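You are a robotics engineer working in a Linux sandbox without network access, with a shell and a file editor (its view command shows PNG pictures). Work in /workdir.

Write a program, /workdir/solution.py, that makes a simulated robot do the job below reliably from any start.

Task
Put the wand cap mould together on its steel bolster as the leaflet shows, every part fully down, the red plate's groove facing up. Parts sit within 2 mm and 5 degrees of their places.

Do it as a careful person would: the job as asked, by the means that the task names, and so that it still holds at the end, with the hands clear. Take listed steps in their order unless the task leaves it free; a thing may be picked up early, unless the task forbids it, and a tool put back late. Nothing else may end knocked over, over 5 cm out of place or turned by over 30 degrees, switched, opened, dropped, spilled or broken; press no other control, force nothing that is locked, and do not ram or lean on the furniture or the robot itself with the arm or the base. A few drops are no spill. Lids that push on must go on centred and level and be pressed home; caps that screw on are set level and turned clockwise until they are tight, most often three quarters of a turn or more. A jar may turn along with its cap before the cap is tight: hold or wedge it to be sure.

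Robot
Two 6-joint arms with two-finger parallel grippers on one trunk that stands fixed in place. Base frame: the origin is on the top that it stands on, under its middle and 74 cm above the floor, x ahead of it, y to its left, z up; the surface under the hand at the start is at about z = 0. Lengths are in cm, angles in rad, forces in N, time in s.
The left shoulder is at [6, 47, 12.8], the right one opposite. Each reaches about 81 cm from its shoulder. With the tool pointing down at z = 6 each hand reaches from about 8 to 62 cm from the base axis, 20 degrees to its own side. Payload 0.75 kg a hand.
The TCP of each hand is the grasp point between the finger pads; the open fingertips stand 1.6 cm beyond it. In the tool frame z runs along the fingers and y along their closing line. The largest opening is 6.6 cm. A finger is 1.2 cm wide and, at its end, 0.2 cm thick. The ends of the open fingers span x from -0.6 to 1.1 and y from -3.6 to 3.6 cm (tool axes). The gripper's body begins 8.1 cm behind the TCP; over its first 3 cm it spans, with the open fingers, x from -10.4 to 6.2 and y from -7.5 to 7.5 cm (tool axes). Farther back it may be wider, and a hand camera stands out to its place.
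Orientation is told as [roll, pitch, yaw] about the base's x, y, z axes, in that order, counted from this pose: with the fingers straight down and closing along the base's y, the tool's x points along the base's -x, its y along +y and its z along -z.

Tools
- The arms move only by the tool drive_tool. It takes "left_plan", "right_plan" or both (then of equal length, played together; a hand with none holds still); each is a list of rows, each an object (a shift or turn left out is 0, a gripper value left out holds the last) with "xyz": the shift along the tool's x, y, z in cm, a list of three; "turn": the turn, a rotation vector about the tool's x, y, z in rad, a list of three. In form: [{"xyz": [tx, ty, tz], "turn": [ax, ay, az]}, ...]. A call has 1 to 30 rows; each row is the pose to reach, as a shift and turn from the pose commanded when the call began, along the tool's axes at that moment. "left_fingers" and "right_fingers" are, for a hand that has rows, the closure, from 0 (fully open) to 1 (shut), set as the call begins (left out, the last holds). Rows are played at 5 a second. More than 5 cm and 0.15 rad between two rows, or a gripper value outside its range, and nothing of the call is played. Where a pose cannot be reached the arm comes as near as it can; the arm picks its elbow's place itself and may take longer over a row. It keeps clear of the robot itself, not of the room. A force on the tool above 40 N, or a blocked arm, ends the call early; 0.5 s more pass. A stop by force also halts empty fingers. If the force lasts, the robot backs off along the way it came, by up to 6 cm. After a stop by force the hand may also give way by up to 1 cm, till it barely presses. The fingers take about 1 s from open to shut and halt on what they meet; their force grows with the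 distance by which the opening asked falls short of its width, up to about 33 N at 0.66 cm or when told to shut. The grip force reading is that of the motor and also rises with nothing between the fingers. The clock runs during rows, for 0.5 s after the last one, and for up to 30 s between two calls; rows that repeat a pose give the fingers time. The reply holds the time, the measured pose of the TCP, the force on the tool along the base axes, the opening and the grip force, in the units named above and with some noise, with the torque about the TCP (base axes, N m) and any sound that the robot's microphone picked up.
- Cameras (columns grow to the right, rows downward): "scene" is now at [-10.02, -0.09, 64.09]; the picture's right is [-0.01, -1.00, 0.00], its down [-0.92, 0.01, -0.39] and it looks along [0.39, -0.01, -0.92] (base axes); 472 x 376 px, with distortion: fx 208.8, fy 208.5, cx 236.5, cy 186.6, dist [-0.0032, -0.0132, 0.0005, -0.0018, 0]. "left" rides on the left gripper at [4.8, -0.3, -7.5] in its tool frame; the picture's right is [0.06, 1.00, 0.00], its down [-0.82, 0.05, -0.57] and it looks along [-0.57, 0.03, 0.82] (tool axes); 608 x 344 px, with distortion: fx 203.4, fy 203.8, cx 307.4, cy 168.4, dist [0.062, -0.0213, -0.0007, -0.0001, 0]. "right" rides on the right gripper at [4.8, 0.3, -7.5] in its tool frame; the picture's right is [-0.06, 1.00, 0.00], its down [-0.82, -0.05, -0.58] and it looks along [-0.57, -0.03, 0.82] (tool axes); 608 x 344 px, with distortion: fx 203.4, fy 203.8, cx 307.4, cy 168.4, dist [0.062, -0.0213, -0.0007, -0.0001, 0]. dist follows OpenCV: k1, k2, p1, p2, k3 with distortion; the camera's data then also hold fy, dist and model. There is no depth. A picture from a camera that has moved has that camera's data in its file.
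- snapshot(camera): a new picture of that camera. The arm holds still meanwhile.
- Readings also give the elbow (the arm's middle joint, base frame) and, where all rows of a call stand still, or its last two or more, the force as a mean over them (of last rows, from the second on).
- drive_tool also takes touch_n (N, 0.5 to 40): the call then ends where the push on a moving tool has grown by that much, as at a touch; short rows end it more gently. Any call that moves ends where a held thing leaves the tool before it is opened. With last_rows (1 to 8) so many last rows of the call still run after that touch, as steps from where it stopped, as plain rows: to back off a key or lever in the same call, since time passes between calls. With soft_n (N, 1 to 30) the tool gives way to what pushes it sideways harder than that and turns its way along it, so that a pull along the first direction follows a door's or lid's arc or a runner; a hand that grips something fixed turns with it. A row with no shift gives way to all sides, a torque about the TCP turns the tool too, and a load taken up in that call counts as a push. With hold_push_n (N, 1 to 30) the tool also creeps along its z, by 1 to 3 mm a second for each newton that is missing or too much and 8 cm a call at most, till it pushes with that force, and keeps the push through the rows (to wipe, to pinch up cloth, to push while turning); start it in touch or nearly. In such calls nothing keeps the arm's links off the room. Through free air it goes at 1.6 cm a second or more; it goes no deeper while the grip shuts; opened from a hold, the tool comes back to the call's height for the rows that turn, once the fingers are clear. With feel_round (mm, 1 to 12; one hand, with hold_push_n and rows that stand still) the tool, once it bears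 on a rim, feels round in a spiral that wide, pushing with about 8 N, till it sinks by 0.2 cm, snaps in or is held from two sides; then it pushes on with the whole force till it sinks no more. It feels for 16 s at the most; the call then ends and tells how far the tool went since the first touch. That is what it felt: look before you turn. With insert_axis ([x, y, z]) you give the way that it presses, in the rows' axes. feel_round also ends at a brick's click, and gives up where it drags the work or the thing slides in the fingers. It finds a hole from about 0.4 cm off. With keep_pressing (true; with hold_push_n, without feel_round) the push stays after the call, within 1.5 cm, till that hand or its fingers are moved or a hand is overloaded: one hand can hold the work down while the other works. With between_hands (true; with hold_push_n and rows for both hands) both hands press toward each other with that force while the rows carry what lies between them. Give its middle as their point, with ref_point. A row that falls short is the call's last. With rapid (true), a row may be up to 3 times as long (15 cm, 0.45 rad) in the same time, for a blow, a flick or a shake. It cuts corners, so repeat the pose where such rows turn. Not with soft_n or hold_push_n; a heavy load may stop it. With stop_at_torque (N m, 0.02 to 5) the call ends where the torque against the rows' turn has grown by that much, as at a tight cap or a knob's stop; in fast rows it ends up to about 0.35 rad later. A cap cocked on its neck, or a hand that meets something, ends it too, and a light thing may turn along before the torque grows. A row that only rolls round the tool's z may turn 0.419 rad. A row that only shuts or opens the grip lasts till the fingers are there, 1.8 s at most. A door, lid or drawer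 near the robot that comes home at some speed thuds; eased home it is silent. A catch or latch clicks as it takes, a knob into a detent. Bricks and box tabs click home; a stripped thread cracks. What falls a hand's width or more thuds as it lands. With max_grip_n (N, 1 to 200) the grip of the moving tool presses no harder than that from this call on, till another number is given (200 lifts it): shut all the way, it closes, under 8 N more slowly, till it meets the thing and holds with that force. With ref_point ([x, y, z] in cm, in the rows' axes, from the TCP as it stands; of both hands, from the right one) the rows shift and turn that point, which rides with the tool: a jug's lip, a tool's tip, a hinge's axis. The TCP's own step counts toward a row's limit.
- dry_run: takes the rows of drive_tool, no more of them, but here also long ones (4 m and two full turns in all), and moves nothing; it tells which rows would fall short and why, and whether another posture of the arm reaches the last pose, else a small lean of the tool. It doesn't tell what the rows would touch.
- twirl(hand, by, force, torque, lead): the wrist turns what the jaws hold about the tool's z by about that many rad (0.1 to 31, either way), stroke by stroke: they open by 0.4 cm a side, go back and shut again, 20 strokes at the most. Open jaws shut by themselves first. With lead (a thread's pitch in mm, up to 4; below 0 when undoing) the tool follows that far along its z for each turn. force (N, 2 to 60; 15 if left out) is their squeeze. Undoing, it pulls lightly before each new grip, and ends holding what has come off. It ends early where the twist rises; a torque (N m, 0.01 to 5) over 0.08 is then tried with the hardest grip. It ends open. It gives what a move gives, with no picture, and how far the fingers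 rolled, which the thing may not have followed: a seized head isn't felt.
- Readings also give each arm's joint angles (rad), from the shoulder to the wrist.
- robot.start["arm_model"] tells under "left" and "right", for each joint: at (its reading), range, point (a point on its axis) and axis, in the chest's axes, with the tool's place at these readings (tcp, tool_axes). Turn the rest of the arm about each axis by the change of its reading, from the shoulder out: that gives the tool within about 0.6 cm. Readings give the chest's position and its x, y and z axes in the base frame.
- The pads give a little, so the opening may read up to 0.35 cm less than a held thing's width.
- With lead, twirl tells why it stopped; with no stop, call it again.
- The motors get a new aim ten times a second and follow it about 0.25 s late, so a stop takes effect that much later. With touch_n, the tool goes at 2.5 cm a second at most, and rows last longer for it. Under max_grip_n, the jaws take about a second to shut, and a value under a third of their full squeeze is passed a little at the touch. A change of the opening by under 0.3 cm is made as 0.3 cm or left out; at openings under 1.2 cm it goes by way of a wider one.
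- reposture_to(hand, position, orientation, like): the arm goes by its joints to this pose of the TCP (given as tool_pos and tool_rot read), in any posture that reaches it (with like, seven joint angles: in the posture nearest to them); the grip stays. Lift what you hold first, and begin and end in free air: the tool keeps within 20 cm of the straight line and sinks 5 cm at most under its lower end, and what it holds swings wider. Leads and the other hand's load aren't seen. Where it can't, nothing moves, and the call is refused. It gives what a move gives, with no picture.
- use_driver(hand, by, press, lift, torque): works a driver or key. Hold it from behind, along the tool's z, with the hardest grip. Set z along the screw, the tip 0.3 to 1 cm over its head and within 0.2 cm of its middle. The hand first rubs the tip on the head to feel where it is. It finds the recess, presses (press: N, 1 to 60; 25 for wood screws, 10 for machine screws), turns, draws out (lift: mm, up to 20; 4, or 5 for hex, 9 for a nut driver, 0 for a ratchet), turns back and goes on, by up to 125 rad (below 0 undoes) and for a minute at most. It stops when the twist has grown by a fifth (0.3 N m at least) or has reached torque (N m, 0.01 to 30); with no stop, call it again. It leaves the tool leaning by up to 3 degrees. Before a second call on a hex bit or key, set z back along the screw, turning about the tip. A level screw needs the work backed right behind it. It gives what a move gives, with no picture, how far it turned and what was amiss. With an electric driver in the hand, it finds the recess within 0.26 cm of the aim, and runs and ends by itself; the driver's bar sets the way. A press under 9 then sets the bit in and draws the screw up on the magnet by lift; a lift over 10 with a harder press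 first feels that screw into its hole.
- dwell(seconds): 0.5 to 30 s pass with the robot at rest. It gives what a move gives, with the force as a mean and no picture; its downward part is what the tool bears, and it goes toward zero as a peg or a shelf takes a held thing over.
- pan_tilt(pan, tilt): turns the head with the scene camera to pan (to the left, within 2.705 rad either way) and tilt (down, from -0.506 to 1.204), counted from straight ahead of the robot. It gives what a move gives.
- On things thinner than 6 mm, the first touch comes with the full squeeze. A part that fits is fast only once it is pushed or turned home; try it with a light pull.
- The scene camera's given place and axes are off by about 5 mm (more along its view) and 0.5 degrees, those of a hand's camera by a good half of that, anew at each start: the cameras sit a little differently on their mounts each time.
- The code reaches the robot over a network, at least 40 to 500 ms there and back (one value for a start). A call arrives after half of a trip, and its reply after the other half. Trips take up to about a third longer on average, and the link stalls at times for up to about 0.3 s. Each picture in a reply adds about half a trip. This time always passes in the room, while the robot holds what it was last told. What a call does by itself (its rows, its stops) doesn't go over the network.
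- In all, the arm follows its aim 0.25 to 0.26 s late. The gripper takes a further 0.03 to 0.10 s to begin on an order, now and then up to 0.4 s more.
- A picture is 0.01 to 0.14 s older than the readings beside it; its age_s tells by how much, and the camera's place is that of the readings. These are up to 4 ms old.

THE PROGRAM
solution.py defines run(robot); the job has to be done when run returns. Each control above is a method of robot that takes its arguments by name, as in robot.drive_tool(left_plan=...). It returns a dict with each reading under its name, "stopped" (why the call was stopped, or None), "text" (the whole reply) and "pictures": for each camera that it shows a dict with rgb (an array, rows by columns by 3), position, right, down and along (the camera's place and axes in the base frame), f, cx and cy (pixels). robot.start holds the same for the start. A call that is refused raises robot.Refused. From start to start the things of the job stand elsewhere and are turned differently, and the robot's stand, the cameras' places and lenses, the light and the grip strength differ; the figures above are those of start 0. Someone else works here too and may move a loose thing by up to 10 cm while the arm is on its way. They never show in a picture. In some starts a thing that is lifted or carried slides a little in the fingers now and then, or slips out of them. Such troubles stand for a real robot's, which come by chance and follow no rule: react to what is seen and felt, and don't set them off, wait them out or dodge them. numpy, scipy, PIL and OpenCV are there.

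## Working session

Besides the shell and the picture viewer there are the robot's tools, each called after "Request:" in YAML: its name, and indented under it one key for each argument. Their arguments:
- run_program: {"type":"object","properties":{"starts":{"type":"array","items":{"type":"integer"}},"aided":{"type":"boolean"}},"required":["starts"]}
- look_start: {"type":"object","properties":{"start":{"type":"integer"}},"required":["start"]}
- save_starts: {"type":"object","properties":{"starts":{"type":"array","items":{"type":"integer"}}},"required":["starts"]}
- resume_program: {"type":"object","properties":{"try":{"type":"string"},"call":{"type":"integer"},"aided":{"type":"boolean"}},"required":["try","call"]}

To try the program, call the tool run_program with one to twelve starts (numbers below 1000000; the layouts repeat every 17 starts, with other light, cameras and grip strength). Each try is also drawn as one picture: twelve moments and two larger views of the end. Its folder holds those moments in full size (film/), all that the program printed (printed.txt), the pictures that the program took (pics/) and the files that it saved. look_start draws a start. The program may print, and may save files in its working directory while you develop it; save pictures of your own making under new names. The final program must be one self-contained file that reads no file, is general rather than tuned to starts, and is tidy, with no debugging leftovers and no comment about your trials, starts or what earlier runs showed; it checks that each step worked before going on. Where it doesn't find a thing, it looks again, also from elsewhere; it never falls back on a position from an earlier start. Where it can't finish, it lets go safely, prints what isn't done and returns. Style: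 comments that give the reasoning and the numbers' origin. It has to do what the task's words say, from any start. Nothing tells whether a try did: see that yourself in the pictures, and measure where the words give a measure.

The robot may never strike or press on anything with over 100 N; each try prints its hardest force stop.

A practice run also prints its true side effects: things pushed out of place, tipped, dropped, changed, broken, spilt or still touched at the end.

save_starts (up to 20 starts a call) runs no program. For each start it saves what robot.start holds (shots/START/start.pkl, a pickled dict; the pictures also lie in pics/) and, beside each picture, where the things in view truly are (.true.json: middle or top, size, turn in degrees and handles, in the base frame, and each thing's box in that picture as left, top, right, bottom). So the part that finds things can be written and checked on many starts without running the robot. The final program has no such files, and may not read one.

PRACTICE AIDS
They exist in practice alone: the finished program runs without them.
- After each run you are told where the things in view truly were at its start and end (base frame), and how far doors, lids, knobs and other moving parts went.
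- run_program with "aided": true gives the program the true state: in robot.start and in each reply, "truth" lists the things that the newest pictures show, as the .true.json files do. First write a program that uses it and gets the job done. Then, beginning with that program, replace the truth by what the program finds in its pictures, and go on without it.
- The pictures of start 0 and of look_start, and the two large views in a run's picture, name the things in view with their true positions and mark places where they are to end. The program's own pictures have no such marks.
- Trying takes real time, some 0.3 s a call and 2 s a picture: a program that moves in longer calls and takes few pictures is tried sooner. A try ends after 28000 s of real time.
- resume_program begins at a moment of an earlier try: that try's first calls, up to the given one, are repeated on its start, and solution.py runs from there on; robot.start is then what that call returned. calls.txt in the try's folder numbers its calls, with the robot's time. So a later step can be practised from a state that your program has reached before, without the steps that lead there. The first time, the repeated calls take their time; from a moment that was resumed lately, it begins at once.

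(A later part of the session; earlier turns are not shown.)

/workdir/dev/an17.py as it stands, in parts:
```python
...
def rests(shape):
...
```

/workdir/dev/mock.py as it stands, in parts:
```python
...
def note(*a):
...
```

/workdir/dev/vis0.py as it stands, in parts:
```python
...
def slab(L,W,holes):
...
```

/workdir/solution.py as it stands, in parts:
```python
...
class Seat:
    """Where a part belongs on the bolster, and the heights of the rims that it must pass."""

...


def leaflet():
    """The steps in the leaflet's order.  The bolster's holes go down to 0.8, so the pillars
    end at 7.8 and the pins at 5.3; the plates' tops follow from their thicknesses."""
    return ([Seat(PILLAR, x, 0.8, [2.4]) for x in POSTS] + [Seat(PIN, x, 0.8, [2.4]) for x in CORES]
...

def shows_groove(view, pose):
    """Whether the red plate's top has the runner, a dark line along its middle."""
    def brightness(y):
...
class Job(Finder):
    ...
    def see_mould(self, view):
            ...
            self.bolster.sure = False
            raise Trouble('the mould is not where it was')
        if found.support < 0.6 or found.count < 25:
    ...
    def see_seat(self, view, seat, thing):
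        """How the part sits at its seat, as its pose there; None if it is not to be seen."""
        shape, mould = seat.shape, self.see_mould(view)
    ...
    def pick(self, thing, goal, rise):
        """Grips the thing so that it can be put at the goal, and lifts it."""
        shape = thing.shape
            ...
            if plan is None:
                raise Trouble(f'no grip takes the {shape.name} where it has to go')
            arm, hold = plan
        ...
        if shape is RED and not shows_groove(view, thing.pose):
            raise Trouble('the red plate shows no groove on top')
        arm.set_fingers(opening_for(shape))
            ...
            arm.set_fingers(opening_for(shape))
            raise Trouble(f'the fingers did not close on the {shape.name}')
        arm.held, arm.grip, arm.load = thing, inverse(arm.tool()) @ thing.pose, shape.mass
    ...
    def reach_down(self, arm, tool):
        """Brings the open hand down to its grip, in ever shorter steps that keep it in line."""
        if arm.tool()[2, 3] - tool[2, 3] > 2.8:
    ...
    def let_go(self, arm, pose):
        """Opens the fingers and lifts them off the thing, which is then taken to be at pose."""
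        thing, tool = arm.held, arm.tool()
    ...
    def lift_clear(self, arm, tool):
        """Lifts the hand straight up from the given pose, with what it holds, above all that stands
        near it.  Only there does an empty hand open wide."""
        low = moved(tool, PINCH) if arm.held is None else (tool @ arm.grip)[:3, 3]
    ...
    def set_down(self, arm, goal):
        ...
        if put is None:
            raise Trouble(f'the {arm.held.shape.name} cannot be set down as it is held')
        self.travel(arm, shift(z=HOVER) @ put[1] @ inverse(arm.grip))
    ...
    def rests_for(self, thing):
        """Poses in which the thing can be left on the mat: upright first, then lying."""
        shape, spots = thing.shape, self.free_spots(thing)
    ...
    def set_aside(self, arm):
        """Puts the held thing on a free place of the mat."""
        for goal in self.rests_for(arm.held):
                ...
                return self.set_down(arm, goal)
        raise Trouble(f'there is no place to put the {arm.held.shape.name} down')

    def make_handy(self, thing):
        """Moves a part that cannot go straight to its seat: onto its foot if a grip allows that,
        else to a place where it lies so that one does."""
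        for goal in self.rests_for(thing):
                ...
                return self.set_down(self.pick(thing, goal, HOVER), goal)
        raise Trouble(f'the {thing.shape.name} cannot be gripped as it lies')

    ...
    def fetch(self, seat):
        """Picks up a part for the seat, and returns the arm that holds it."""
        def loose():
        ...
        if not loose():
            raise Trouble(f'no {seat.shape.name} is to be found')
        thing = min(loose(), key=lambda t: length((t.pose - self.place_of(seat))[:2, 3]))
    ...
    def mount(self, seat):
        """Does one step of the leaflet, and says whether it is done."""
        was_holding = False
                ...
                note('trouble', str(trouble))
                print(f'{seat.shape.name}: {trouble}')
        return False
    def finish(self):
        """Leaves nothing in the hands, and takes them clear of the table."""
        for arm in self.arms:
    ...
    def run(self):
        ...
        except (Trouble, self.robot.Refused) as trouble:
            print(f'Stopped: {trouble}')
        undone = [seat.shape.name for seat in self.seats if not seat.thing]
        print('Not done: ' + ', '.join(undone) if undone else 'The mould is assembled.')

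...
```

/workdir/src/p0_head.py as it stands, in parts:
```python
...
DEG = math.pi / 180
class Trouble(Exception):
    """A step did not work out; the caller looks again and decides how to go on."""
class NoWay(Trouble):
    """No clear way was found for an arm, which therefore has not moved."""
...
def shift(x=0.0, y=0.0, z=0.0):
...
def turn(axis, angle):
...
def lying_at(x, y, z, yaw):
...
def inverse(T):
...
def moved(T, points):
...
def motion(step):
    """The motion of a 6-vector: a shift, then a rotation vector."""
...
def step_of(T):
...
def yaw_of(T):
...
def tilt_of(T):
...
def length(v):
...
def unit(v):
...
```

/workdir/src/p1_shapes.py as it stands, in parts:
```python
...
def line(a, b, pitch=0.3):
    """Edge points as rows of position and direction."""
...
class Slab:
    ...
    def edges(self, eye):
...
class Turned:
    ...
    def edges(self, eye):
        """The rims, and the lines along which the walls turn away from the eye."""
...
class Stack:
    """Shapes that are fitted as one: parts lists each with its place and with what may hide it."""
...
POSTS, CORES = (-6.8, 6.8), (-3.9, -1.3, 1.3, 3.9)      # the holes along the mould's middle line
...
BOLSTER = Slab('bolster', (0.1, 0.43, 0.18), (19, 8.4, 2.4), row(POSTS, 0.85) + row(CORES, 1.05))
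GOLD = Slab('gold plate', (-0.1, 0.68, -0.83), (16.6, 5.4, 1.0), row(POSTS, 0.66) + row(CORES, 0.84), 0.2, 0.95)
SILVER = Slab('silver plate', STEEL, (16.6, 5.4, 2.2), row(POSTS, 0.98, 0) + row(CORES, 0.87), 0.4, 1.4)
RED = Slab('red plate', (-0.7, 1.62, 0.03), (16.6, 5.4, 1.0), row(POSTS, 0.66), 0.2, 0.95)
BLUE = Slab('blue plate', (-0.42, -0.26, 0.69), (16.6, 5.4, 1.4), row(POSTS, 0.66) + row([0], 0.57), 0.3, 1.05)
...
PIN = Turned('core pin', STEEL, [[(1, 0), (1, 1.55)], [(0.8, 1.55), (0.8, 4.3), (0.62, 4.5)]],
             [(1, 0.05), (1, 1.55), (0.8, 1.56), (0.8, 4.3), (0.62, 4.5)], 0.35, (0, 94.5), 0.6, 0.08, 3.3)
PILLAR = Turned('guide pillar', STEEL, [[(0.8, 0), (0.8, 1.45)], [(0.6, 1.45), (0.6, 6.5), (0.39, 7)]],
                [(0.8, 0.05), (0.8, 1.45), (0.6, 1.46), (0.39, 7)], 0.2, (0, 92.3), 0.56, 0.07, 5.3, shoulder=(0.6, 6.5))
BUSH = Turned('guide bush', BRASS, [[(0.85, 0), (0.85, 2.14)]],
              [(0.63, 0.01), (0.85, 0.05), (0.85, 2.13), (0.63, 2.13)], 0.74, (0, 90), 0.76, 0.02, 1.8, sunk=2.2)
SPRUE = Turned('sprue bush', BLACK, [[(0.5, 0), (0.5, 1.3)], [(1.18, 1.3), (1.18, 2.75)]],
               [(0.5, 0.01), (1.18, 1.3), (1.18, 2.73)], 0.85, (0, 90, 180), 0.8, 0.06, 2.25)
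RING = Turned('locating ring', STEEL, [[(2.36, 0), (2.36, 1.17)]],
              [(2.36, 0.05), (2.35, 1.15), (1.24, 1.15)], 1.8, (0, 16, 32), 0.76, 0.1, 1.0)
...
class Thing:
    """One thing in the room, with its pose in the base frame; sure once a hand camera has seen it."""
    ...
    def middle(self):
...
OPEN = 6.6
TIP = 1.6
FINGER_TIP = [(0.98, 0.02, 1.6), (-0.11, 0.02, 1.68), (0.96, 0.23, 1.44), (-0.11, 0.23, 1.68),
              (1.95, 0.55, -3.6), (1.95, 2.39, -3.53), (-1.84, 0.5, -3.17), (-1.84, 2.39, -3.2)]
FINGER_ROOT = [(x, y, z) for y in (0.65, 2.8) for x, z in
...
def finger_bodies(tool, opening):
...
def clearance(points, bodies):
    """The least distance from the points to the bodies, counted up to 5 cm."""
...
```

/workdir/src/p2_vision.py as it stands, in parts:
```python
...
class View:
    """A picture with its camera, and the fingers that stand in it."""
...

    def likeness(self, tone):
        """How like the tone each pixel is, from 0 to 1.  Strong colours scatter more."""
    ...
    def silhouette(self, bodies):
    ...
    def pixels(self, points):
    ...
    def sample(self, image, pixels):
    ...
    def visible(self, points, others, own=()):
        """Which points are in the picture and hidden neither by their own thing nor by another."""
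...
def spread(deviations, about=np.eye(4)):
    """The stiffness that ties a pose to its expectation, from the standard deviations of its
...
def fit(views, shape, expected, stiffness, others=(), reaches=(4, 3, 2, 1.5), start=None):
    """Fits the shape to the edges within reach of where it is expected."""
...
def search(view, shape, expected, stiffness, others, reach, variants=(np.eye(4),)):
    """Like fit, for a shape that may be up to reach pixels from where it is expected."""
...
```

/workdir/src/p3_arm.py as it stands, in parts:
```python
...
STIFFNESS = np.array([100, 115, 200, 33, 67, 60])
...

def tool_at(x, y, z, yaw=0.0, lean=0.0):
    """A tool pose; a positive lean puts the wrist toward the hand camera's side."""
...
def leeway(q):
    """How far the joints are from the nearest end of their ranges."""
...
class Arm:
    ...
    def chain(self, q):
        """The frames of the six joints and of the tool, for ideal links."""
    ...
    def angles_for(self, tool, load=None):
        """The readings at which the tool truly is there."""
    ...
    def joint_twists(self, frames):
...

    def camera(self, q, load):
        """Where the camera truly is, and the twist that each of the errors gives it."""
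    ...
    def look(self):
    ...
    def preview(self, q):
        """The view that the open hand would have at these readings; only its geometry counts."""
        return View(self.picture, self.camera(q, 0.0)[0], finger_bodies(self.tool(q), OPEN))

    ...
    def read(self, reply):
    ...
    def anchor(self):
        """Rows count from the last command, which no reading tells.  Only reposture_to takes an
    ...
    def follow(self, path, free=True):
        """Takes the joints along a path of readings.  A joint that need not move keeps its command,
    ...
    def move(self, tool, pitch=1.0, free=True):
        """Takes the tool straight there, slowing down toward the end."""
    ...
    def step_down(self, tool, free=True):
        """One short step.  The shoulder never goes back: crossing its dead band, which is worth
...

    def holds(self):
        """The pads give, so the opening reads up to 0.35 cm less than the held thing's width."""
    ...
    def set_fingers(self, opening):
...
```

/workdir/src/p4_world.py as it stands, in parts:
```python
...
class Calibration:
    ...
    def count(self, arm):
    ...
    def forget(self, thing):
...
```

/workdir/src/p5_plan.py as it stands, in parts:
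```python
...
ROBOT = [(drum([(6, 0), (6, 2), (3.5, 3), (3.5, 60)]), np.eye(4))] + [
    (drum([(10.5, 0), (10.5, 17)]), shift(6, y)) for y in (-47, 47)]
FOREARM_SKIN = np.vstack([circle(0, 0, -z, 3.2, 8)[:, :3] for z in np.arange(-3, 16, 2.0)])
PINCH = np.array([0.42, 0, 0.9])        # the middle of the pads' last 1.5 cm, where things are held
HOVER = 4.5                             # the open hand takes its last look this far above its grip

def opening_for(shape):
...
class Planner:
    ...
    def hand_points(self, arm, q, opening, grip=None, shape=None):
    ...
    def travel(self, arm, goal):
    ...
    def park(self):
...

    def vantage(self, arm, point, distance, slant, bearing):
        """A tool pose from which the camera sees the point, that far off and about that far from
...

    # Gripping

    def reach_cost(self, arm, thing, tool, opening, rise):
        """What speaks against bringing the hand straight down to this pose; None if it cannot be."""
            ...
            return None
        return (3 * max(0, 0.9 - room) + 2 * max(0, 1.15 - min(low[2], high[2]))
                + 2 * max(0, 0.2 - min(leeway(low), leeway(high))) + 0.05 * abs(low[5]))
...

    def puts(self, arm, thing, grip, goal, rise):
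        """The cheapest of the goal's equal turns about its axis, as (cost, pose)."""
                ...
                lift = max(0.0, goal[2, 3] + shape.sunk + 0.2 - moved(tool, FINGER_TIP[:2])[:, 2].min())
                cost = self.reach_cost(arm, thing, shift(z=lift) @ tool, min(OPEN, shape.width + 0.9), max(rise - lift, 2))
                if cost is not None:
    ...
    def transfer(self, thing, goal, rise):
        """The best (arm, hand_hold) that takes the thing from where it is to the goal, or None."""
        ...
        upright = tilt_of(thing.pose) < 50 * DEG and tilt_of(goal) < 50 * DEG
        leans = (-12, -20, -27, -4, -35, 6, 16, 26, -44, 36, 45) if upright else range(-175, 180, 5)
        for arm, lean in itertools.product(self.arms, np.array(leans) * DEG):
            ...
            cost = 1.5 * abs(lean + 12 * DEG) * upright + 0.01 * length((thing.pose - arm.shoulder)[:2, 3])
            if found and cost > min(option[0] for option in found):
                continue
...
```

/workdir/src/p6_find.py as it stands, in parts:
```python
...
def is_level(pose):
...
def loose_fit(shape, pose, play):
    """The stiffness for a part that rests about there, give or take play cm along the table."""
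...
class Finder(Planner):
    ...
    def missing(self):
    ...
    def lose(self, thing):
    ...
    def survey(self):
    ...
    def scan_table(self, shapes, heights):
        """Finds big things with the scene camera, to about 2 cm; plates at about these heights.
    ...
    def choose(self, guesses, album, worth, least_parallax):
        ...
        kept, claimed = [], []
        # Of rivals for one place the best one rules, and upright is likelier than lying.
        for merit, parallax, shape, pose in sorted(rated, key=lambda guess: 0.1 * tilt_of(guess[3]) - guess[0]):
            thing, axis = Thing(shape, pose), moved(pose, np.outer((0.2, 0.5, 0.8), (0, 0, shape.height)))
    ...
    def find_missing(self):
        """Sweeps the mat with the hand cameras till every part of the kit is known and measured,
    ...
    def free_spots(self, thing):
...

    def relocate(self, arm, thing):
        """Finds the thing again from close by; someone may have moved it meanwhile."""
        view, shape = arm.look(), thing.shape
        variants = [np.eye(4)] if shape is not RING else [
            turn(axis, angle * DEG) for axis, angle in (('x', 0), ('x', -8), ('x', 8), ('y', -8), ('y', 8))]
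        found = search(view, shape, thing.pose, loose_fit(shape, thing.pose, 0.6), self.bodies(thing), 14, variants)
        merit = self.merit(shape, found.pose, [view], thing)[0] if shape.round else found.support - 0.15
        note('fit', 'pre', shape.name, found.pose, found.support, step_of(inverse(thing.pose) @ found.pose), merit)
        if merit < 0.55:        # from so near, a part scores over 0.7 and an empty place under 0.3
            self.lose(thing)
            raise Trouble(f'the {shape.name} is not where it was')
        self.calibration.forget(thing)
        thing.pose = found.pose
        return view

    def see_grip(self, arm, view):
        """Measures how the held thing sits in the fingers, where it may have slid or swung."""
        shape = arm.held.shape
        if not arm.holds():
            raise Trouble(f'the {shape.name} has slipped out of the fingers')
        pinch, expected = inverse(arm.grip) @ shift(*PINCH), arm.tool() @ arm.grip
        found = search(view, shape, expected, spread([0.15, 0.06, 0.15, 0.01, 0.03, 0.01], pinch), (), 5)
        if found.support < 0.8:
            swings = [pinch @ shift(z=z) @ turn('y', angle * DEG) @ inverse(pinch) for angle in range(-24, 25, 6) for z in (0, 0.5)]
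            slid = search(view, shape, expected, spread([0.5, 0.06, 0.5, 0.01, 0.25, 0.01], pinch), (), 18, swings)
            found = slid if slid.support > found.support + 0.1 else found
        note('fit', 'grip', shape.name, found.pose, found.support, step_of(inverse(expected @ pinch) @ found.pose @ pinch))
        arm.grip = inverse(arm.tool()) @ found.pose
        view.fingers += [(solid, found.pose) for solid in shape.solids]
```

```bash
cd /workdir && python - <<'E'
def edit(p,*pairs):
    s=open(p).read()
    for a,b in pairs:
        if isinstance(a,tuple):
            i=s.index(a[0]); j=s.index(a[1],i) if a[1] else len(s); s=s[:i]+b+s[j:]
        else:
            assert s.count(a)==1,(p,a,s.count(a)); s=s.replace(a,b)
    open(p,'w').write(s)
open('dev/ed.py','w').write('''def edit(p,*pairs):
    s=open(p).read()
    for a,b in pairs:
        if isinstance(a,tuple):
            i=s.index(a[0]); j=s.index(a[1],i) if a[1] else len(s); s=s[:i]+b+s[j:]
        else:
            assert s.count(a)==1,(p,a,s.count(a)); s=s.replace(a,b)
    open(p,'w').write(s)
''')
edit('src/p1_shapes.py',("0.85, (0, 90, 180), 0.8, 0.06, 2.25)","0.85, (0, 90, 180), 0.8, 0.06, 2.25, sunk=1.3)"))
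edit('src/p3_arm.py',
("    def camera(self, q, load):",'''    def firmness(self):
        """The N with which a blocked tool presses for each cm that it is commanded further down:
        about 10 over the mould, but 50 near the shoulder.  The 2.2 is from the force readings."""
        frames = self.chain(self.q)
        twists = self.joint_twists(frames)
        levers = (twists[:, :3] + np.cross(twists[:, 3:], frames[-1][:3, 3])) / 100
        return 2.2 * np.linalg.inv(levers.T @ (levers / STIFFNESS[:, None]))[2, 2] / 100

    def camera(self, q, load):'''),
("    def holds(self):",'''    def take(self, thing):
        """Notes the thing as held.  The pads have centred it and turned it parallel to themselves."""
        grip = inverse(self.tool()) @ thing.pose
        across = unit(np.array([0, 1, 0]) - grip[1, 2] * grip[:3, 2]) if thing.shape.round else grip[:3, 1] * np.sign(grip[1, 1])
        grip = shift(*PINCH) @ motion(np.r_[0, 0, 0, np.cross(across, (0, 1, 0))]) @ shift(*-PINCH) @ grip
        self.held, self.grip, self.load = thing, shift(y=-grip[1, 3]) @ grip, thing.shape.mass

    def carried(self, q=None):
        return [(solid, self.tool(q) @ self.grip) for solid in self.held.shape.solids] if self.held else []

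    def holds(self):'''),
("def tool_at(x, y, z, yaw=0.0, lean=0.0):","def tool_at(x, y, z, yaw=0.0, lean=0.0):"),
('''        """The view that the open hand would have at these readings; only its geometry counts."""
        return View(self.picture, self.camera(q, 0.0)[0], finger_bodies(self.tool(q), OPEN))''',
'''        """The view that the hand would have at these readings; only its geometry counts."""
        return View(self.picture, self.camera(q, self.load)[0], finger_bodies(self.tool(q), self.opening))'''))
edit('src/p1_shapes.py',("TIP = 1.6\n","TIP = 1.6\nPINCH = np.array([0.42, 0, 0.9])        # the middle of the pads' last 1.5 cm, where things are held\n"))
edit('src/p5_plan.py',
("PINCH = np.array([0.42, 0, 0.9])        # the middle of the pads' last 1.5 cm, where things are held\n",""),
("HOVER = 4.5                             # the open","HOVER = 4.5         # the open"),
(("    def vantage(self, arm, point","    # Gripping"),'''    def vantage(self, arm, point, distance, slant, bearing, around):
        """A tool pose from which the camera sees the point, that far off and about that far from
        straight above, and much of the points around it.  bearing is the wanted way to the camera."""
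        options = []
        # The fingers cover the sides of the picture's lower half.
        rays = unit(np.array([(0, -0.1, 1), (0, -0.42, 1), (-0.55, -0.4, 1), (0.55, -0.4, 1)])) @ arm.mount[:3, :3].T
        for yaw, lean, ray in itertools.product(np.arange(-180, 180, 20) * DEG, np.array([-30, -18, -5, 10, 25]) * DEG, rays):
            tool = tool_at(0, 0, 0, yaw, lean)
            way = tool[:3, :3] @ ray
            tool[:3, 3] = point - distance * way - tool[:3, :3] @ arm.mount[:3, 3]
            q = arm.angles_for(tool)
            if leeway(q) > 0.03:
                cost = 6 * abs(math.acos(-way[2]) - slant) + 1.5 * unit(way[:2]) @ bearing + 2 * max(0, 0.9 - q[2])
                options.append((cost + 0.4 * np.abs(q - arm.q).max() - 5 * arm.preview(q).visible(around, ()).mean(), tool, q))
        for cost, tool, q in sorted(options, key=lambda option: option[0]):
            points = self.hand_points(arm, q, arm.opening)
            if points[:, 2].min() > 5.5 and clearance(points, self.bodies() + self.screens + ROBOT) > 1.6:
                return tool
        raise NoWay(f'the {arm.side} hand has no place to look from')

'''),
(("    def reach_cost(self","        return (3 * max(0, 0.9 - room)"),'''    def reach_cost(self, arm, thing, tool, opening, rise, margin=0.15):
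        """What speaks against bringing the hand straight down to this pose; None if it cannot be.
        Plans are made with more margin than is asked when they are carried out."""
        low, high = arm.angles_for(tool), arm.angles_for(shift(z=rise) @ tool)
        if min(leeway(low), leeway(high)) < 0.2 * margin - 0.02 or abs(low[5] - high[5]) > 1:
            return None
        if self.room(arm, low, opening, thing) < margin - 0.07:
            return None
        # The fingertips end just above what the thing rests on; what counts is the room beside them.
        room = min(self.room(arm, low + (high - low) * up / rise, opening, thing) for up in (0.8, 0.5 * rise, rise))
        if room < margin:
            return None
'''),
("    def puts(self, arm, thing, grip, goal, rise):","    def puts(self, arm, thing, grip, goal, rise, margin=0.15):"),
("min(OPEN, shape.width + 0.9), max(rise - lift, 2))","min(OPEN, shape.width + 0.9), max(rise - lift, 2), margin)"),
(("        leans = (-12, -20","            if found and cost >"),'''        # From -12 degrees the camera sees a held part from nearly above, and still sees its lower
        # end.  The flat ring shows how it is tilted only to a slanting look.
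        best = 8 if thing.shape is RING else -12
        leans = sorted((-44, -35, -27, -20, -12, -4, 8, 16, 26, 36, 45), key=lambda lean: abs(lean - best)) if upright else range(-175, 180, 5)
        for arm, lean in itertools.product(self.arms, np.array(leans) * DEG):
            cost = 1.5 * abs(lean - best * DEG) * upright + 0.01 * length((thing.pose - arm.shoulder)[:2, 3])
'''))
edit('src/p6_find.py',
("key=lambda guess: 0.1 * tilt_of(guess[3]) - guess[0])","key=lambda guess: 0.15 * math.sin(tilt_of(guess[3])) - guess[0])"),
("and upright is likelier than lying","and standing is likelier than lying"),
(("    def relocate(self, arm, thing):",None),'''    def relocate(self, arm, thing):
        """Finds the thing again from close by; someone may have moved it meanwhile."""
        view, shape, poses = arm.look(), thing.shape, [thing.pose]
        variants = [np.eye(4)] if shape is not RING else [
            turn(axis, angle * DEG) for axis, angle in (('x', 0), ('x', -8), ('x', 8), ('y', -8), ('y', 8))]
        # From afar its two ends may have been mixed up.
        if abs(thing.pose[2, 2]) < 0.5 or shape is SPRUE:
            other_way = turn('z' if abs(thing.pose[2, 2]) < 0.5 else 'x', math.pi)
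            poses.append(shift(*thing.middle()) @ other_way @ shift(*-thing.middle()) @ thing.pose)
        fits = [search(view, shape, pose, loose_fit(shape, pose, 0.6), self.bodies(thing), 14, variants) for pose in poses]
        found = fits[-1] if fits[-1].support > fits[0].support + 0.15 else fits[0]
        merit = self.merit(shape, found.pose, [view], thing)[0] if shape.round else found.support
        note('fit', 'pre', shape.name, found.pose, found.support, step_of(inverse(thing.pose) @ found.pose), merit)
        if merit < 0.55:        # from so near, a part scores over 0.7 and an empty place under 0.3
            self.lose(thing)
            raise Trouble(f'the {shape.name} is not where it was')
        self.calibration.forget(thing)
        thing.pose = found.pose
        return view

    def see_grip(self, arm, view):
        """How the held thing sits in the fingers.  It seldom slides or swings there, so that is
        believed only if the picture matches it much better."""
        shape = arm.held.shape
        if not arm.holds():
            raise Trouble(f'the {shape.name} has slipped out of the fingers')
        pinch, expected, others = inverse(arm.grip) @ shift(*PINCH), arm.tool() @ arm.grip, self.bodies()
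        found = search(view, shape, expected, spread([0.15, 0.04, 0.15, 0.01, 0.06 if shape is RING else 0.02, 0.01], pinch), others, 5)
        if found.support < 0.7:
            swings = [pinch @ shift(z=z) @ turn('y', angle * DEG) @ inverse(pinch) for angle in range(-24, 25, 6) for z in (-0.5, 0, 0.5)]
            slid = search(view, shape, expected, spread([0.5, 0.04, 0.5, 0.01, 0.25, 0.01], pinch), others, 12, swings)
            note('fit', 'slid', shape.name, slid.pose, slid.support, step_of(inverse(expected @ pinch) @ slid.pose @ pinch))
            found = slid if slid.support > max(0.6, found.support + 0.2) else found
        note('fit', 'grip', shape.name, found.pose, found.support, step_of(inverse(expected @ pinch) @ found.pose @ pinch))
        return inverse(arm.tool()) @ found.pose
'''))
E
cat > src/p7_job.py <<'E'


# ----------------------------------------------------------------------------------------------
# The job
# ----------------------------------------------------------------------------------------------

TRIES = 10      # for each step of the leaflet


class Seat:
    """Where a part belongs on the bolster, and the heights of the rims that it must pass."""

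    def __init__(self, shape, x, z, gates):
        self.shape, self.place, self.thing = shape, shift(x, 0, z), None
        self.gates = [gate - z for gate in gates]
        self.rise = self.gates[0] + 1.8         # the part takes its last look from this far above

    def is_home(self, sits):
        """A picture tells the height to about 3 mm.  A part that is caught rests on a rim 1.2 cm
        or more above its seat, or is cocked by more than its play of about a millimetre allows."""
        return length(sits[:2, 3]) < 0.35 and abs(sits[2, 3]) < 0.45 and tilt_of(sits) < (4.5 if self.shape.round else 2.5) * DEG

    def is_entered(self, sits):
        """Whether it has passed the last rim, so that a push takes it home."""
        return self.shape is BUSH or sits[2, 3] < self.gates[-1] - 0.6 and length(sits[:2, 3]) < 0.35 and tilt_of(sits) < 8 * DEG


def leaflet():
    """The steps in the leaflet's order.  The bolster's holes go down to 0.8, so the pillars
    end at 7.8 and the pins at 5.3; the plates' tops follow from their thicknesses."""
    return ([Seat(PILLAR, x, 0.8, [2.4]) for x in POSTS] + [Seat(PIN, x, 0.8, [2.4]) for x in CORES]
            + [Seat(GOLD, 0, 2.4, [7.8, 5.3]), Seat(SILVER, 0, 3.4, [7.8, 5.3])]
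            + [Seat(BUSH, x, 3.4, [7.8, 5.6]) for x in POSTS]
            + [Seat(RED, 0, 5.6, [7.8]), Seat(BLUE, 0, 6.6, [7.8]), Seat(SPRUE, 0, 6.7, [8.0]), Seat(RING, 0, 8.0, [9.5])])


def shows_groove(view, pose):
    """Whether the red plate's top has the runner, a dark line along its middle."""
    def brightness(y):
        points = moved(pose, line((-3.5, y, RED.height), (3.5, y, RED.height))[:, :3])
        return view.sample(view.log, view.pixels(points[view.visible(points, ())])[None])[0, :, 0].mean()

    return min(brightness(y) for y in np.arange(-0.3, 0.31, 0.05)) < min(brightness(-0.8), brightness(0.8)) - 0.08


class Job(Finder):
    def __init__(self, robot):
        super().__init__(robot)
        self.seats = leaflet()

    def place_of(self, seat):
        return self.bolster.pose @ seat.place

    def filled(self):
        return [seat for seat in self.seats if seat.thing]

    def loose(self, shape):
        placed = [seat.thing for seat in self.seats]
        return [thing for thing in self.things if thing.shape is shape and thing not in placed]

    # Watching the mould

    def landmarks(self, view, carried):
        """The parts of the mould by which to find it in this view, and what may hide them.  The
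        plates hide most of the bolster, so the topmost one is fitted with it.  The top plate has
        2 mm of play, and the last parts sit on it: for them it counts alone."""
        seats = [seat for seat in self.filled() if not seat.shape.round][-1:]
        seats = [seat for seat in seats if len(view.edges(seat.shape, seat.thing.pose, self.bodies(seat.thing) + carried)) > 25]
        placed = [(seat.shape, seat.place) for seat in seats]
        if not seats or seats[0].shape is not BLUE:
            placed.append((BOLSTER, np.eye(4)))
        return Stack(placed), self.bodies(self.bolster, *(seat.thing for seat in seats)) + carried

    def see_mould(self, view, carried=()):
        """The mould's pose as this very picture has it, whatever error the calibration has left;
        None if it is plainly not there."""
        (stack, others), expected = self.landmarks(view, list(carried)), self.bolster.pose
        found = fit([view], stack, expected, spread([0.15, 0.15, 0.15, 0.005, 0.005, 0.006]), others)
        # It may have been nudged, or moved; only a clearly better match of many edges is believed.
        for play, reach, angles in (0.5, 12, [0]), (2, 45, range(-12, 13, 3)):
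            if found.support < 0.65 and found.count > 80:
                wide = search(view, stack, expected, spread([play, play, 0.1, 0.005, 0.005, 0.05 * play]), others,
                              reach, [turn('z', angle * DEG) for angle in angles])
                found = wide if wide.support > max(0.7, found.support + 0.2) and wide.count > 80 else found
        miss = step_of(inverse(expected) @ found.pose)
        note('fit', 'mould', 'bolster', found.pose, found.support, miss, found.count)
        if found.support < 0.55:
            return None if found.support < 0.4 and found.count > 80 else expected
        if found.count > 80 and (length(miss[:2]) > 0.5 or abs(miss[5]) > 1.5 * DEG):
            self.move_mould(found.pose)
        return found.pose

    def move_mould(self, pose):
        self.bolster.pose = lying_at(*pose[:2, 3], 0, yaw_of(pose))
        self.calibration.forget(self.bolster)
        for seat in self.filled():
            self.calibration.forget(seat.thing)
            seat.thing.pose = self.place_of(seat)

    def find_mould(self):
        """Looks for the mould with the scene camera, by its topmost slab."""
        shape, place = ([(BOLSTER, np.eye(4))] + [(seat.shape, seat.place) for seat in self.filled() if not seat.shape.round])[-1]
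        mould, known = [self.bolster] + [seat.thing for seat in self.filled()], self.things
        self.park()
        self.things = [thing for thing in known if thing not in mould]
        self.scan_table([shape], [place[2, 3]])
        found, self.things, self.bolster.sure = [thing.pose for thing in self.things if thing not in known], known, True
        # That camera is good to 2 cm.  The mould looks the same when turned by half a turn.
        if found and length((found[0] - self.bolster.pose)[:2, 3]) > 2:
            self.move_mould(max((found[0], found[0] @ turn('z', math.pi)), key=lambda T: T[:3, 0] @ self.bolster.pose[:3, 0]))

    def see_seat(self, views, seat, thing):
        """How the part sits at its seat, as its pose there; None if it is not to be seen."""
        shape, goal = seat.shape, self.place_of(seat)
        # The plate in which a bush lies flush must not be taken to hide it.
        others = [(solid, shift(z=-0.2) @ pose) for solid, pose in self.bodies(thing)]
        likenesses = [view.likeness(shape.tone) for view in views]

        def colour(pose):
            face = moved(pose, shape.face)
            seen = np.concatenate([view.sample(likeness, view.pixels(face)[None])[0, view.visible(face, others)]
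                                   for view, likeness in zip(views, likenesses)])
            return seen.mean() if len(seen) else 0.0

        if shape is BUSH:       # sunk in, it has no edges of its own: what counts is how high its brass reaches
            heights = np.arange(0, seat.gates[-1] + 0.4, 0.3)
            colours = np.array([colour(goal @ shift(z=z)) for z in heights])
            note('fit', 'seat', shape.name, goal, colours.max(), np.zeros(6), colours)
            return shift(z=heights[colours > 0.7 * colours.max()].max()) if colours.max() > 0.1 else None
        # One picture cannot tell a shift from a rise, so it is only asked about the seat's own axis.
        play, lean, reaches = (0.1, 0.05, (4, 3, 2, 1.5)) if len(views) == 1 else (0.5, 0.3, (8, 5, 3, 2, 1.5))
        leans = [np.eye(4)] + [turn(axis, angle * DEG) for axis in ('xy' if shape is RING else 'y' * (not shape.round))
                               for angle in ((-16, 16) if shape.round else (-4, 4))]
        fits = [fit(views, shape, goal, spread([play, play, 2, lean, lean, 0.2 * play]), others, reaches, goal @ shift(z=z) @ start)
                for z in np.arange(0, seat.gates[0] + 0.7, 0.4) for start in leans]
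        found = max(fits, key=lambda f: f.support * min(1, f.count / 30))
        note('fit', 'seat', shape.name, found.pose, found.support, step_of(inverse(goal) @ found.pose), colour(found.pose))
        return inverse(goal) @ found.pose if found.support > 0.55 and found.count > 20 and colour(found.pose) > 0.03 else None

    def inspect(self, arm, seat, thing):
        """Looks at the seat, from up to three sides if the part does not seem to be home, and
        returns how the part sits there, or None."""
        top, views = moved(self.place_of(seat), (0, 0, seat.shape.height)), []
        across = self.bolster.pose[:2, 1] * -np.sign(self.bolster.pose[0, 1])
        around = moved(self.bolster.pose, BOLSTER.outer)
        for bearing in across, -across, across[::-1] * (1, -1):
            self.travel(arm, self.vantage(arm, top, 14 if seat.shape.round else 18, 35 * DEG, bearing, np.vstack([around] + [top] * 12)))
            view = arm.look()
            mould = self.see_mould(view)
            if mould is not None:
                view.shift_by(self.bolster.pose @ inverse(mould))
                views.append(view)
                sits = self.see_seat(views, seat, thing)
                if sits is not None and seat.is_home(sits):
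                    break
        if not views:
            self.bolster.sure = False
            raise Trouble('the mould is not where it was')
        return sits

    def check(self, seat):
        """Sees whether a part that was last known to be at the seat is home, and presses it home
        if need be.  Else the part is noted as it stands, or as missing."""
        near = [thing for thing in self.loose(seat.shape) if length((thing.pose - self.place_of(seat))[:2, 3]) < 3]
        if not near and seat.shape in self.missing() and self.last_seen is not None:
            if length((self.last_seen - self.place_of(seat)[:3, 3])[:2]) < 3:       # it may have fallen in
                near, self.last_seen = [Thing(seat.shape, self.place_of(seat))], None
                self.things += near
        if not near:
            return
        thing, arm = near[0], max(self.arms, key=self.in_the_way)
        for presses in range(3):
            sits = self.inspect(arm, seat, thing)
            if sits is None:
                return self.lose(thing)
            thing.pose = self.place_of(seat) @ sits
            if seat.is_home(sits):
                seat.thing, thing.pose = thing, self.place_of(seat)
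                return
            if presses == 2 or not seat.is_entered(sits):
                return
            self.press(arm, seat, thing)

    # Picking up

    def pick(self, thing, goal, rise):
        """Grips the thing so that it can be put at the goal, and lifts it."""
        shape = thing.shape
        for _ in range(4):
            plan = self.transfer(thing, goal, rise)
            if plan is None:
                raise Trouble(f'no grip takes the {shape.name} where it has to go')
            arm, hold = plan
            planned = thing.pose
            note('plan', shape.name, arm.side, planned, hold)
            self.travel(arm, shift(z=HOVER) @ planned @ hold)
            view = self.relocate(arm, thing)
            # A round part's turn about its own axis means nothing.
            change = step_of(inverse(planned) @ thing.pose)
            if length(change * (1, 1, 1, 8, 8, 8 * (not shape.round))) < 0.7:
                break
        if shape is RED and not shows_groove(view, thing.pose):
            raise Trouble('the red plate shows no groove on top')
        arm.set_fingers(opening_for(shape))
        self.reach_down(arm, thing.pose @ hold)
        before = thing.pose
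        self.relocate(arm, thing)
        if tilt_of(inverse(before) @ thing.pose) > 20 * DEG:
            raise Trouble(f'the {shape.name} does not lie as it seemed to')
        if length((thing.pose - before)[:2, 3]) > 0.15:
            arm.move(shift(z=0.8) @ arm.tool(), 0.4)
            self.reach_down(arm, thing.pose @ hold)
        arm.set_fingers(0)
        note('shut', shape.name, arm.opening)
        if abs(arm.opening + 0.1 - shape.width) > 0.3:
            arm.set_fingers(opening_for(shape))
            self.lose(thing)
            raise Trouble(f'the fingers did not close on the {shape.name}')
        arm.take(thing)
        arm.move(shift(z=3.5) @ arm.tool(), 0.5, free=False)
        if not arm.holds():
            raise Trouble(f'the {shape.name} has slipped out of the fingers')
        return arm

    def reach_down(self, arm, tool):
        """Brings the open hand down to its grip, in ever shorter steps that keep it in line."""
        if arm.tool()[2, 3] - tool[2, 3] > 2.8:
            arm.move(shift(z=2.2) @ tool)
        for _ in range(10):
            miss = (arm.tool() - tool)[:3, 3]
            if miss[2] < 0.1 and length(miss[:2]) < 0.08:
                break
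            arm.step_down(shift(z=max(0, miss[2] - np.clip(0.5 * miss[2], 0.25, 0.7))) @ tool)
        note('reached', miss)

    # Putting down

    def lower(self, arm, grip, goal, gates, end):
        """Lowers the frame that sits at grip in the tool toward the goal, till it is at most end
        above it or does not get on.  Before each gate it waits till it is in line.  Returns the
        height that is left."""
        waits, stalls, wanted, before, bias, firmness = 0, 0, None, math.inf, np.zeros(2), arm.firmness()
        for _ in range(50):
            miss = (arm.tool() @ grip - goal)[:3, 3]
            height, astray = miss[2], length(miss[:2])
            behind = 0 if wanted is None else height - wanted
            stalls, before = (stalls + 1) * (behind > 0.2 and height > before - 0.05), height
            note('lower', miss, behind)
            # 8 N beyond the part's weight slide it down a chamfer, but seldom swing it in the fingers.
            if height < end or behind > max(0.2, (8 + 10 * arm.load) / firmness):
                break
            gap = min([height - gate for gate in gates if height > gate - 0.4], default=height - end + 0.5)
            step = np.clip(0.5 * (gap - 0.2), min(0.3, 7 / firmness), 0.9)
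            if 0.05 < gap < 0.55 and astray > 0.08 and waits < 4:
                step, waits = 0.04, waits + 1
            free = height - step > max(gates) - 0.1 and stalls < 2
            if not free:
                bias = np.clip(bias - 0.4 * miss[:2], -0.25, 0.25)
            wanted = height - step if free or wanted is None else min(height, wanted) - step
            arm.step_down(shift(*bias, wanted) @ goal @ inverse(grip), free)
        return height

    def let_go(self, arm, pose):
        """Opens the fingers and lifts them off the thing, which is then taken to be at pose."""
        thing, tool = arm.held, arm.tool()
        arm.held, arm.grip, arm.load, thing.pose = None, None, 0.0, pose
        arm.follow([arm.q + (0, 0.001, 0, 0, 0, 0)], free=False)        # takes the push off
        arm.set_fingers(min(OPEN, thing.shape.width + 0.9))
        self.lift_clear(arm, tool)

    def lift_clear(self, arm, tool):
        """Lifts the hand straight up from the given pose, with what it holds, above all that stands
        near it.  Only there does an empty hand open wide."""
        low = moved(tool, PINCH) if arm.held is None else (tool @ arm.grip)[:3, 3]
        bodies = [moved(pose, solid.corners) for solid, pose in self.bodies()]
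        top = max([P[:, 2].max() for P in bodies if length(P.mean(0)[:2] - low[:2]) < 8], default=0)
        if low[2] < top + 2.5:
            arm.move(shift(z=max(3.0, top + 2.5 - low[2])) @ tool, 0.6, free=arm.held is None)
        if arm.held is None and arm.opening < OPEN - 0.1:
            arm.set_fingers(OPEN)

    def lookout(self, arm, hover):
        """A tool pose beside the hover over a seat.  From there the camera sees a held plate beside
        the mould, and a small part against the bare mat, where no hole can be taken for it."""
        options, bodies = [], self.bodies() + self.screens + ROBOT
        for along, across in itertools.product((0, -5, 5), (-10.5, -8, 8, 10.5)):
            tool = shift(*self.bolster.pose[:3, :3] @ (along, across, 0.7)) @ hover
            q = arm.angles_for(tool)
            if leeway(q) > 0.02 and clearance(self.hand_points(arm, q, arm.opening, arm.grip, arm.held.shape), bodies) > 1.5:
                view, carried = arm.preview(q), arm.carried(q)
                stack, others = self.landmarks(view, carried)
                clutter = view.silhouette(bodies)[view.silhouette(carried)].mean()
                shown = min(150, len(view.edges(stack, self.bolster.pose, others)))
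                way = math.hypot(along, across) + 0.3 * length((tool - arm.tool())[:2, 3])
                options.append((0.04 * way + (4 * clutter - shown / 400 if arm.held.shape.round else clutter - shown / 50), tool))
        return min(options, key=lambda option: option[0])[1] if options else hover

    def aim_at(self, arm, view):
        """The mould's pose in a picture that is taken past the held part."""
        mould = self.see_mould(view, arm.carried())
        if mould is None:
            self.bolster.sure = False
            raise Trouble('the mould is not where it was')
        return mould

    def insert(self, arm, seat):
        """Brings the held part over its seat and lowers it in.  After two misses it tries beside."""
        shape, thing, gates, up = seat.shape, arm.held, seat.gates, shift(z=seat.rise)
        for offset in [(0, 0), (0, 0), (0.13, 0), (-0.13, 0), (0, 0.13), (0, -0.13)]:
            put = self.puts(arm, thing, arm.grip, self.place_of(seat), seat.rise, 0.0)
            if put is None:
                break
            place = inverse(self.bolster.pose) @ put[1]
            self.travel(arm, self.lookout(arm, up @ put[1] @ inverse(arm.grip)))
            view = arm.look()
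            arm.grip = self.see_grip(arm, view)
            mould = self.aim_at(arm, view)
            self.travel(arm, up @ mould @ place @ inverse(arm.grip))
            if shape.round:         # unlike a plate, it leaves the mould in sight from here
                mould = self.aim_at(arm, arm.look())
            goal = shift(*offset) @ mould @ place
            tips = moved(goal @ inverse(arm.grip), FINGER_TIP[:2])[:, 2].min()
            end = max(0.1, goal[2, 3] + shape.sunk + 0.3 - tips)
            height = self.lower(arm, arm.grip, goal, gates, end)
            # The hand also gets down if a caught part swings away in the fingers.
            sits = inverse(goal) @ arm.tool() @ self.see_grip(arm, arm.look())
            note('lowered', shape.name, height, end, gates, sits)
            if height < max(gates[-1] - 0.9, end + 0.3) and tilt_of(sits) < 7 * DEG:
                self.let_go(arm, goal)
                if shape is BUSH:       # it is too light to settle by itself between pillar and plate
                    self.press(arm, seat, thing)
                return
            arm.move(up @ goal @ inverse(arm.grip), 0.5, free=False)
        self.set_aside(arm)
        raise Trouble(f'the {shape.name} did not go in, and was put down to be gripped anew')

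    def press(self, arm, seat, thing):
        """Presses the part home with the fingertips: astride the pillar on a bush, astride the
        middle on the ring or on a plate's higher end, and shut on the top of the others."""
        shape, options = seat.shape, []
        opening = 1.4 if shape is BUSH else 3.4 if shape.width > 4 else 0.0
        x = 0 if shape.round else 5.3 * np.sign((inverse(self.place_of(seat)) @ thing.pose)[2, 0] + 1e-6)
        goal, proud = self.place_of(seat) @ shift(x, 0, shape.height), moved(thing.pose, (x, 0, shape.height))[2]
        for around, lean in itertools.product(range(0, 360, 15 if shape.round else 180), (-4, -14, 8, -25, 20)):
            tips = moved(tool_at(0, 0, 0, 0, lean * DEG), FINGER_TIP[:2])
            corner = np.average(FINGER_TIP[:2], axis=0, weights=np.exp(-tips[:, 2] / 0.1)) * (1, 0, 1)
            hold = tool_at(0, 0, 0, around * DEG, lean * DEG) @ shift(*-corner)
            cost = self.reach_cost(arm, thing, shift(z=0.4) @ goal @ hold, opening + 0.6, 4.0)
            if cost is not None:
                options.append((cost + abs(lean) / 30 + 0.3 * np.abs(arm.angles_for(goal @ hold) - arm.q).max(), hold))
        if not options:
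            raise Trouble(f'the hand cannot get at the {shape.name} to press it')
        hold = min(options, key=lambda option: option[0])[1]
        gate = max(proud, 7.8 * (shape is BUSH)) - goal[2, 3]
        self.travel(arm, shift(z=gate + 2) @ goal @ hold)
        mould = self.see_mould(arm.look())
        goal = goal if mould is None else mould @ inverse(self.bolster.pose) @ goal
        arm.set_fingers(opening)
        height = self.lower(arm, inverse(hold), goal, [gate], -0.6)
        note('pressed', shape.name, height, arm.opening)
        thing.pose = self.place_of(seat)
        self.lift_clear(arm, goal @ hold)

    def set_down(self, arm, goal):
        put = self.puts(arm, arm.held, arm.grip, goal, HOVER, 0.0)
        if put is None:
            raise Trouble(f'the {arm.held.shape.name} cannot be set down as it is held')
        self.travel(arm, shift(z=HOVER) @ put[1] @ inverse(arm.grip))
        arm.grip = self.see_grip(arm, arm.look())
        self.lower(arm, arm.grip, put[1], [0.0], -0.4)
        self.let_go(arm, put[1])

    def rests_for(self, thing):
        """Poses in which the thing can be left on the mat: upright first, then lying."""
        shape, spots = thing.shape, self.free_spots(thing)
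        yield from (shift(x, y) for x, y in spots)
        if shape.round and shape is not RING:
            for (x, y), (attitude, foot) in itertools.product(spots[:4], shape.rests[1][::len(shape.rests[1]) // 8]):
                yield shift(x, y) @ attitude

    def set_aside(self, arm):
        """Puts the held thing on a free place of the mat."""
        for goal in self.rests_for(arm.held):
            if self.puts(arm, arm.held, arm.grip, goal, HOVER):
                return self.set_down(arm, goal)
        raise Trouble(f'there is no place to put the {arm.held.shape.name} down')

    def make_handy(self, thing):
        """Moves a part that cannot go straight to its seat: onto its foot if a grip allows that,
        else to a place where it lies so that one does."""
        for goal in self.rests_for(thing):
            if not self.transfer(thing, goal, HOVER):
                continue
            before, thing.pose = thing.pose, goal
            helps = is_level(goal) or self.transfer(thing, shift(*goal[:2, 3]), HOVER)
            thing.pose = before
            if helps:
                return self.set_down(self.pick(thing, goal, HOVER), goal)
        raise Trouble(f'the {thing.shape.name} cannot be gripped as it lies')

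    # The steps

    def fetch(self, seat):
        """Picks up a part for the seat, and returns the arm that holds it."""
        if self.last_seen is not None or not self.loose(seat.shape):
            self.find_missing()
            self.last_seen = None
        if not self.loose(seat.shape):
            raise Trouble(f'no {seat.shape.name} is to be found')
        thing = min(self.loose(seat.shape), key=lambda t: length((t.pose - self.place_of(seat))[:2, 3]))
        for _ in range(2):
            if tilt_of(thing.pose) > 50 * DEG or not self.transfer(thing, self.place_of(seat), seat.rise):
                self.make_handy(thing)
        return self.pick(thing, self.place_of(seat), seat.rise)

    def recover(self):
        """Takes the hands out of a trouble, and finds out what they still hold."""
        for arm in filter(self.in_the_way, self.arms):
            thing = arm.held
            if thing:
                arm.set_fingers(0)
            if thing and not arm.holds():
                self.let_go(arm, arm.tool() @ arm.grip)
                self.lose(thing)
            else:
                self.lift_clear(arm, arm.tool())
            arm.anchor()
        if not self.bolster.sure:
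            self.find_mould()

    def mount(self, seat):
        """Does one step of the leaflet, and says whether it is done."""
        troubled = False
        for _ in range(TRIES):
            try:
                if troubled:
                    self.recover()
                troubled, arm = False, next((arm for arm in self.arms if arm.held), None)
                if arm is None:
                    self.check(seat)
                if seat.thing:
                    return True
                self.insert(arm or self.fetch(seat), seat)
            except (Trouble, self.robot.Refused) as trouble:
                troubled = True
                note('trouble', str(trouble))
                print(f'{seat.shape.name}: {trouble}')
        return False

    def finish(self):
        """Leaves nothing in the hands, and takes them clear of the table."""
        self.recover()
        for arm in self.arms:
            if arm.held:
                try:
                    self.set_aside(arm)
                except Trouble:
                    pose = arm.tool() @ arm.grip
                    self.lower(arm, arm.grip, shift(z=-pose[2, 3]) @ pose, [0.0], -0.4)
                    self.let_go(arm, arm.tool() @ arm.grip)
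        self.park()

    def run(self):
        try:
            self.survey()
            all(self.mount(seat) for seat in self.seats)
            self.finish()
        except (Trouble, self.robot.Refused) as trouble:
            print(f'Stopped: {trouble}')
        undone = [seat.shape.name for seat in self.seats if not seat.thing]
        print('Not done: ' + ', '.join(undone) if undone else 'The mould is assembled.')


def run(robot):
    Job(robot).run()
E
python - <<'E'
exec(open('/workdir/dev/ed.py').read())
edit('/workdir/src/p2_vision.py',("    def likeness(self, tone):",'''    def shift_by(self, T):
        self.pose, self.fingers = T @ self.pose, [(solid, T @ pose) for solid, pose in self.fingers]

    def likeness(self, tone):'''))
E
python dev/build.py dev; cat dev/mock.py
```

```text
1930 lines
# kinematic mock without pictures: checks the logic and the planner on all layouts
exec(open('/workdir/dev/lib.py').read())
import json,traceback
exec(open('/workdir/dev/aid.py').read().split('def aided_survey')[0])
class Mock:
    class Refused(Exception): pass
    def __init__(s,k):
        s.start=pickle.load(open(f'/workdir/shots/{k}/start.pkl','rb')); s.state=dict(s.start); s.t=0; s.n=0; s.pics=0; s.cmd={}; s.truth={}
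        for f in glob.glob(f'/workdir/shots/{k}/pics/*.true.json'):
            for t in json.load(open(f))['things']: s.truth[(t['name'],tuple(t['centre']))]=t
    def dry_run(s,**a): return {}
    def drive_tool(s,**a):
        h='left' if 'left_plan' in a else 'right'; arm=s.arms[h]; rows=a[h+'_plan']; assert 1<=len(rows)<=30
        T0=s.cmd.setdefault(h,arm.chain(arm.aim)[-1]); last=T0
        for r in rows:
            T=T0@motion(np.r_[r['xyz'],r['turn']]); d=step_of(inverse(last)@T); assert length(d[:3])<5 and length(d[3:])<0.15,d; last=T
        s.cmd[h]=T; aim=arm.unchain(T); q=aim.copy()
        for _ in range(4): q=aim-arm.lag(q,arm.heading)
        R=arm.chain(q)[-1]; s.state[h+'_tool_pos']=R[:3,3]; s.state[h+'_tool_rot']=Rotation.from_matrix((R@DOWN)[:3,:3]).as_euler('xyz')
        if h+'_fingers' in a:
            w=(1-a[h+'_fingers'])*OPEN
            s.state[h+'_gripper_width']=w if w>0 else s.width-0.11
        s.t+=0.2*len(rows)+0.9; s.n+=1
        return dict(s.state)
class MJob(Job):
    def sight(s,arm): s.robot.pics+=1
    def relocate(s,arm,thing,*a,**k): s.robot.width=thing.shape.width; s.robot.pics+=1
    def see_grip(s,arm,view): pass
    def see_mould(s,arm,view): return s.bolster.pose
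    def inspect(s,arm,seat):
        top = moved(s.place_of(seat), (0, 0, seat.shape.height))
        s.travel(arm, next(s.vantages(arm, top, 14 if seat.shape.round else 17, 35 * DEG))); seat.thing.pose=s.place_of(seat)
    def survey(s):
        for arm in s.arms: s.drive(arm,s.rest(arm))
        for t in s.robot.truth.values():
            if t['name'] in SHAPES: P=true_poses(t); s.things.append(Thing(SHAPES[t['name']],P[np.random.randint(len(P))]))
            if t['name']=='mould leaflet': s.screens=[(Solid([(x,y,z) for x in(-21,21) for y,z in((-9.6,0),(9.6,0),(9.6,26.5),(2,26.5))]),lying_at(*t['centre'][:2],0,t['yaw']*DEG))]
        s.bolster=[t for t in s.things if t.shape is BOLSTER][0]
        for arm in s.arms[::-1]: s.calibrate(arm)
Arm.look=lambda s:setattr(s.robot,'pics',s.robot.pics+1)
Arm.find_mount=lambda s,p:None
plans=[]
def note(*a):
    if a[0]=='plan':
        T=a[3]@a[4]; plans.append(f"{a[1].split()[0][:3]}{a[1].split()[1][:2]}:{a[2][0]}{math.degrees(math.asin(-T[2,0]))*-1:.0f}")
for k in map(int,sys.argv[1:]):
    np.random.seed(k); t0=time.process_time(); r=Mock(k); j=MJob(r); r.arms={a.side:a for a in j.arms}; plans.clear()
    try: j.run(); res='ok'
    except Trouble as e: res='TROUBLE '+str(e)
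    except Exception: res=traceback.format_exc()[-700:]
    print(k,res,'t=%.0f calls=%d pics=%d cpu=%.0f'%(r.t,r.n,r.pics,time.process_time()-t0),' '.join(plans),flush=True)
```

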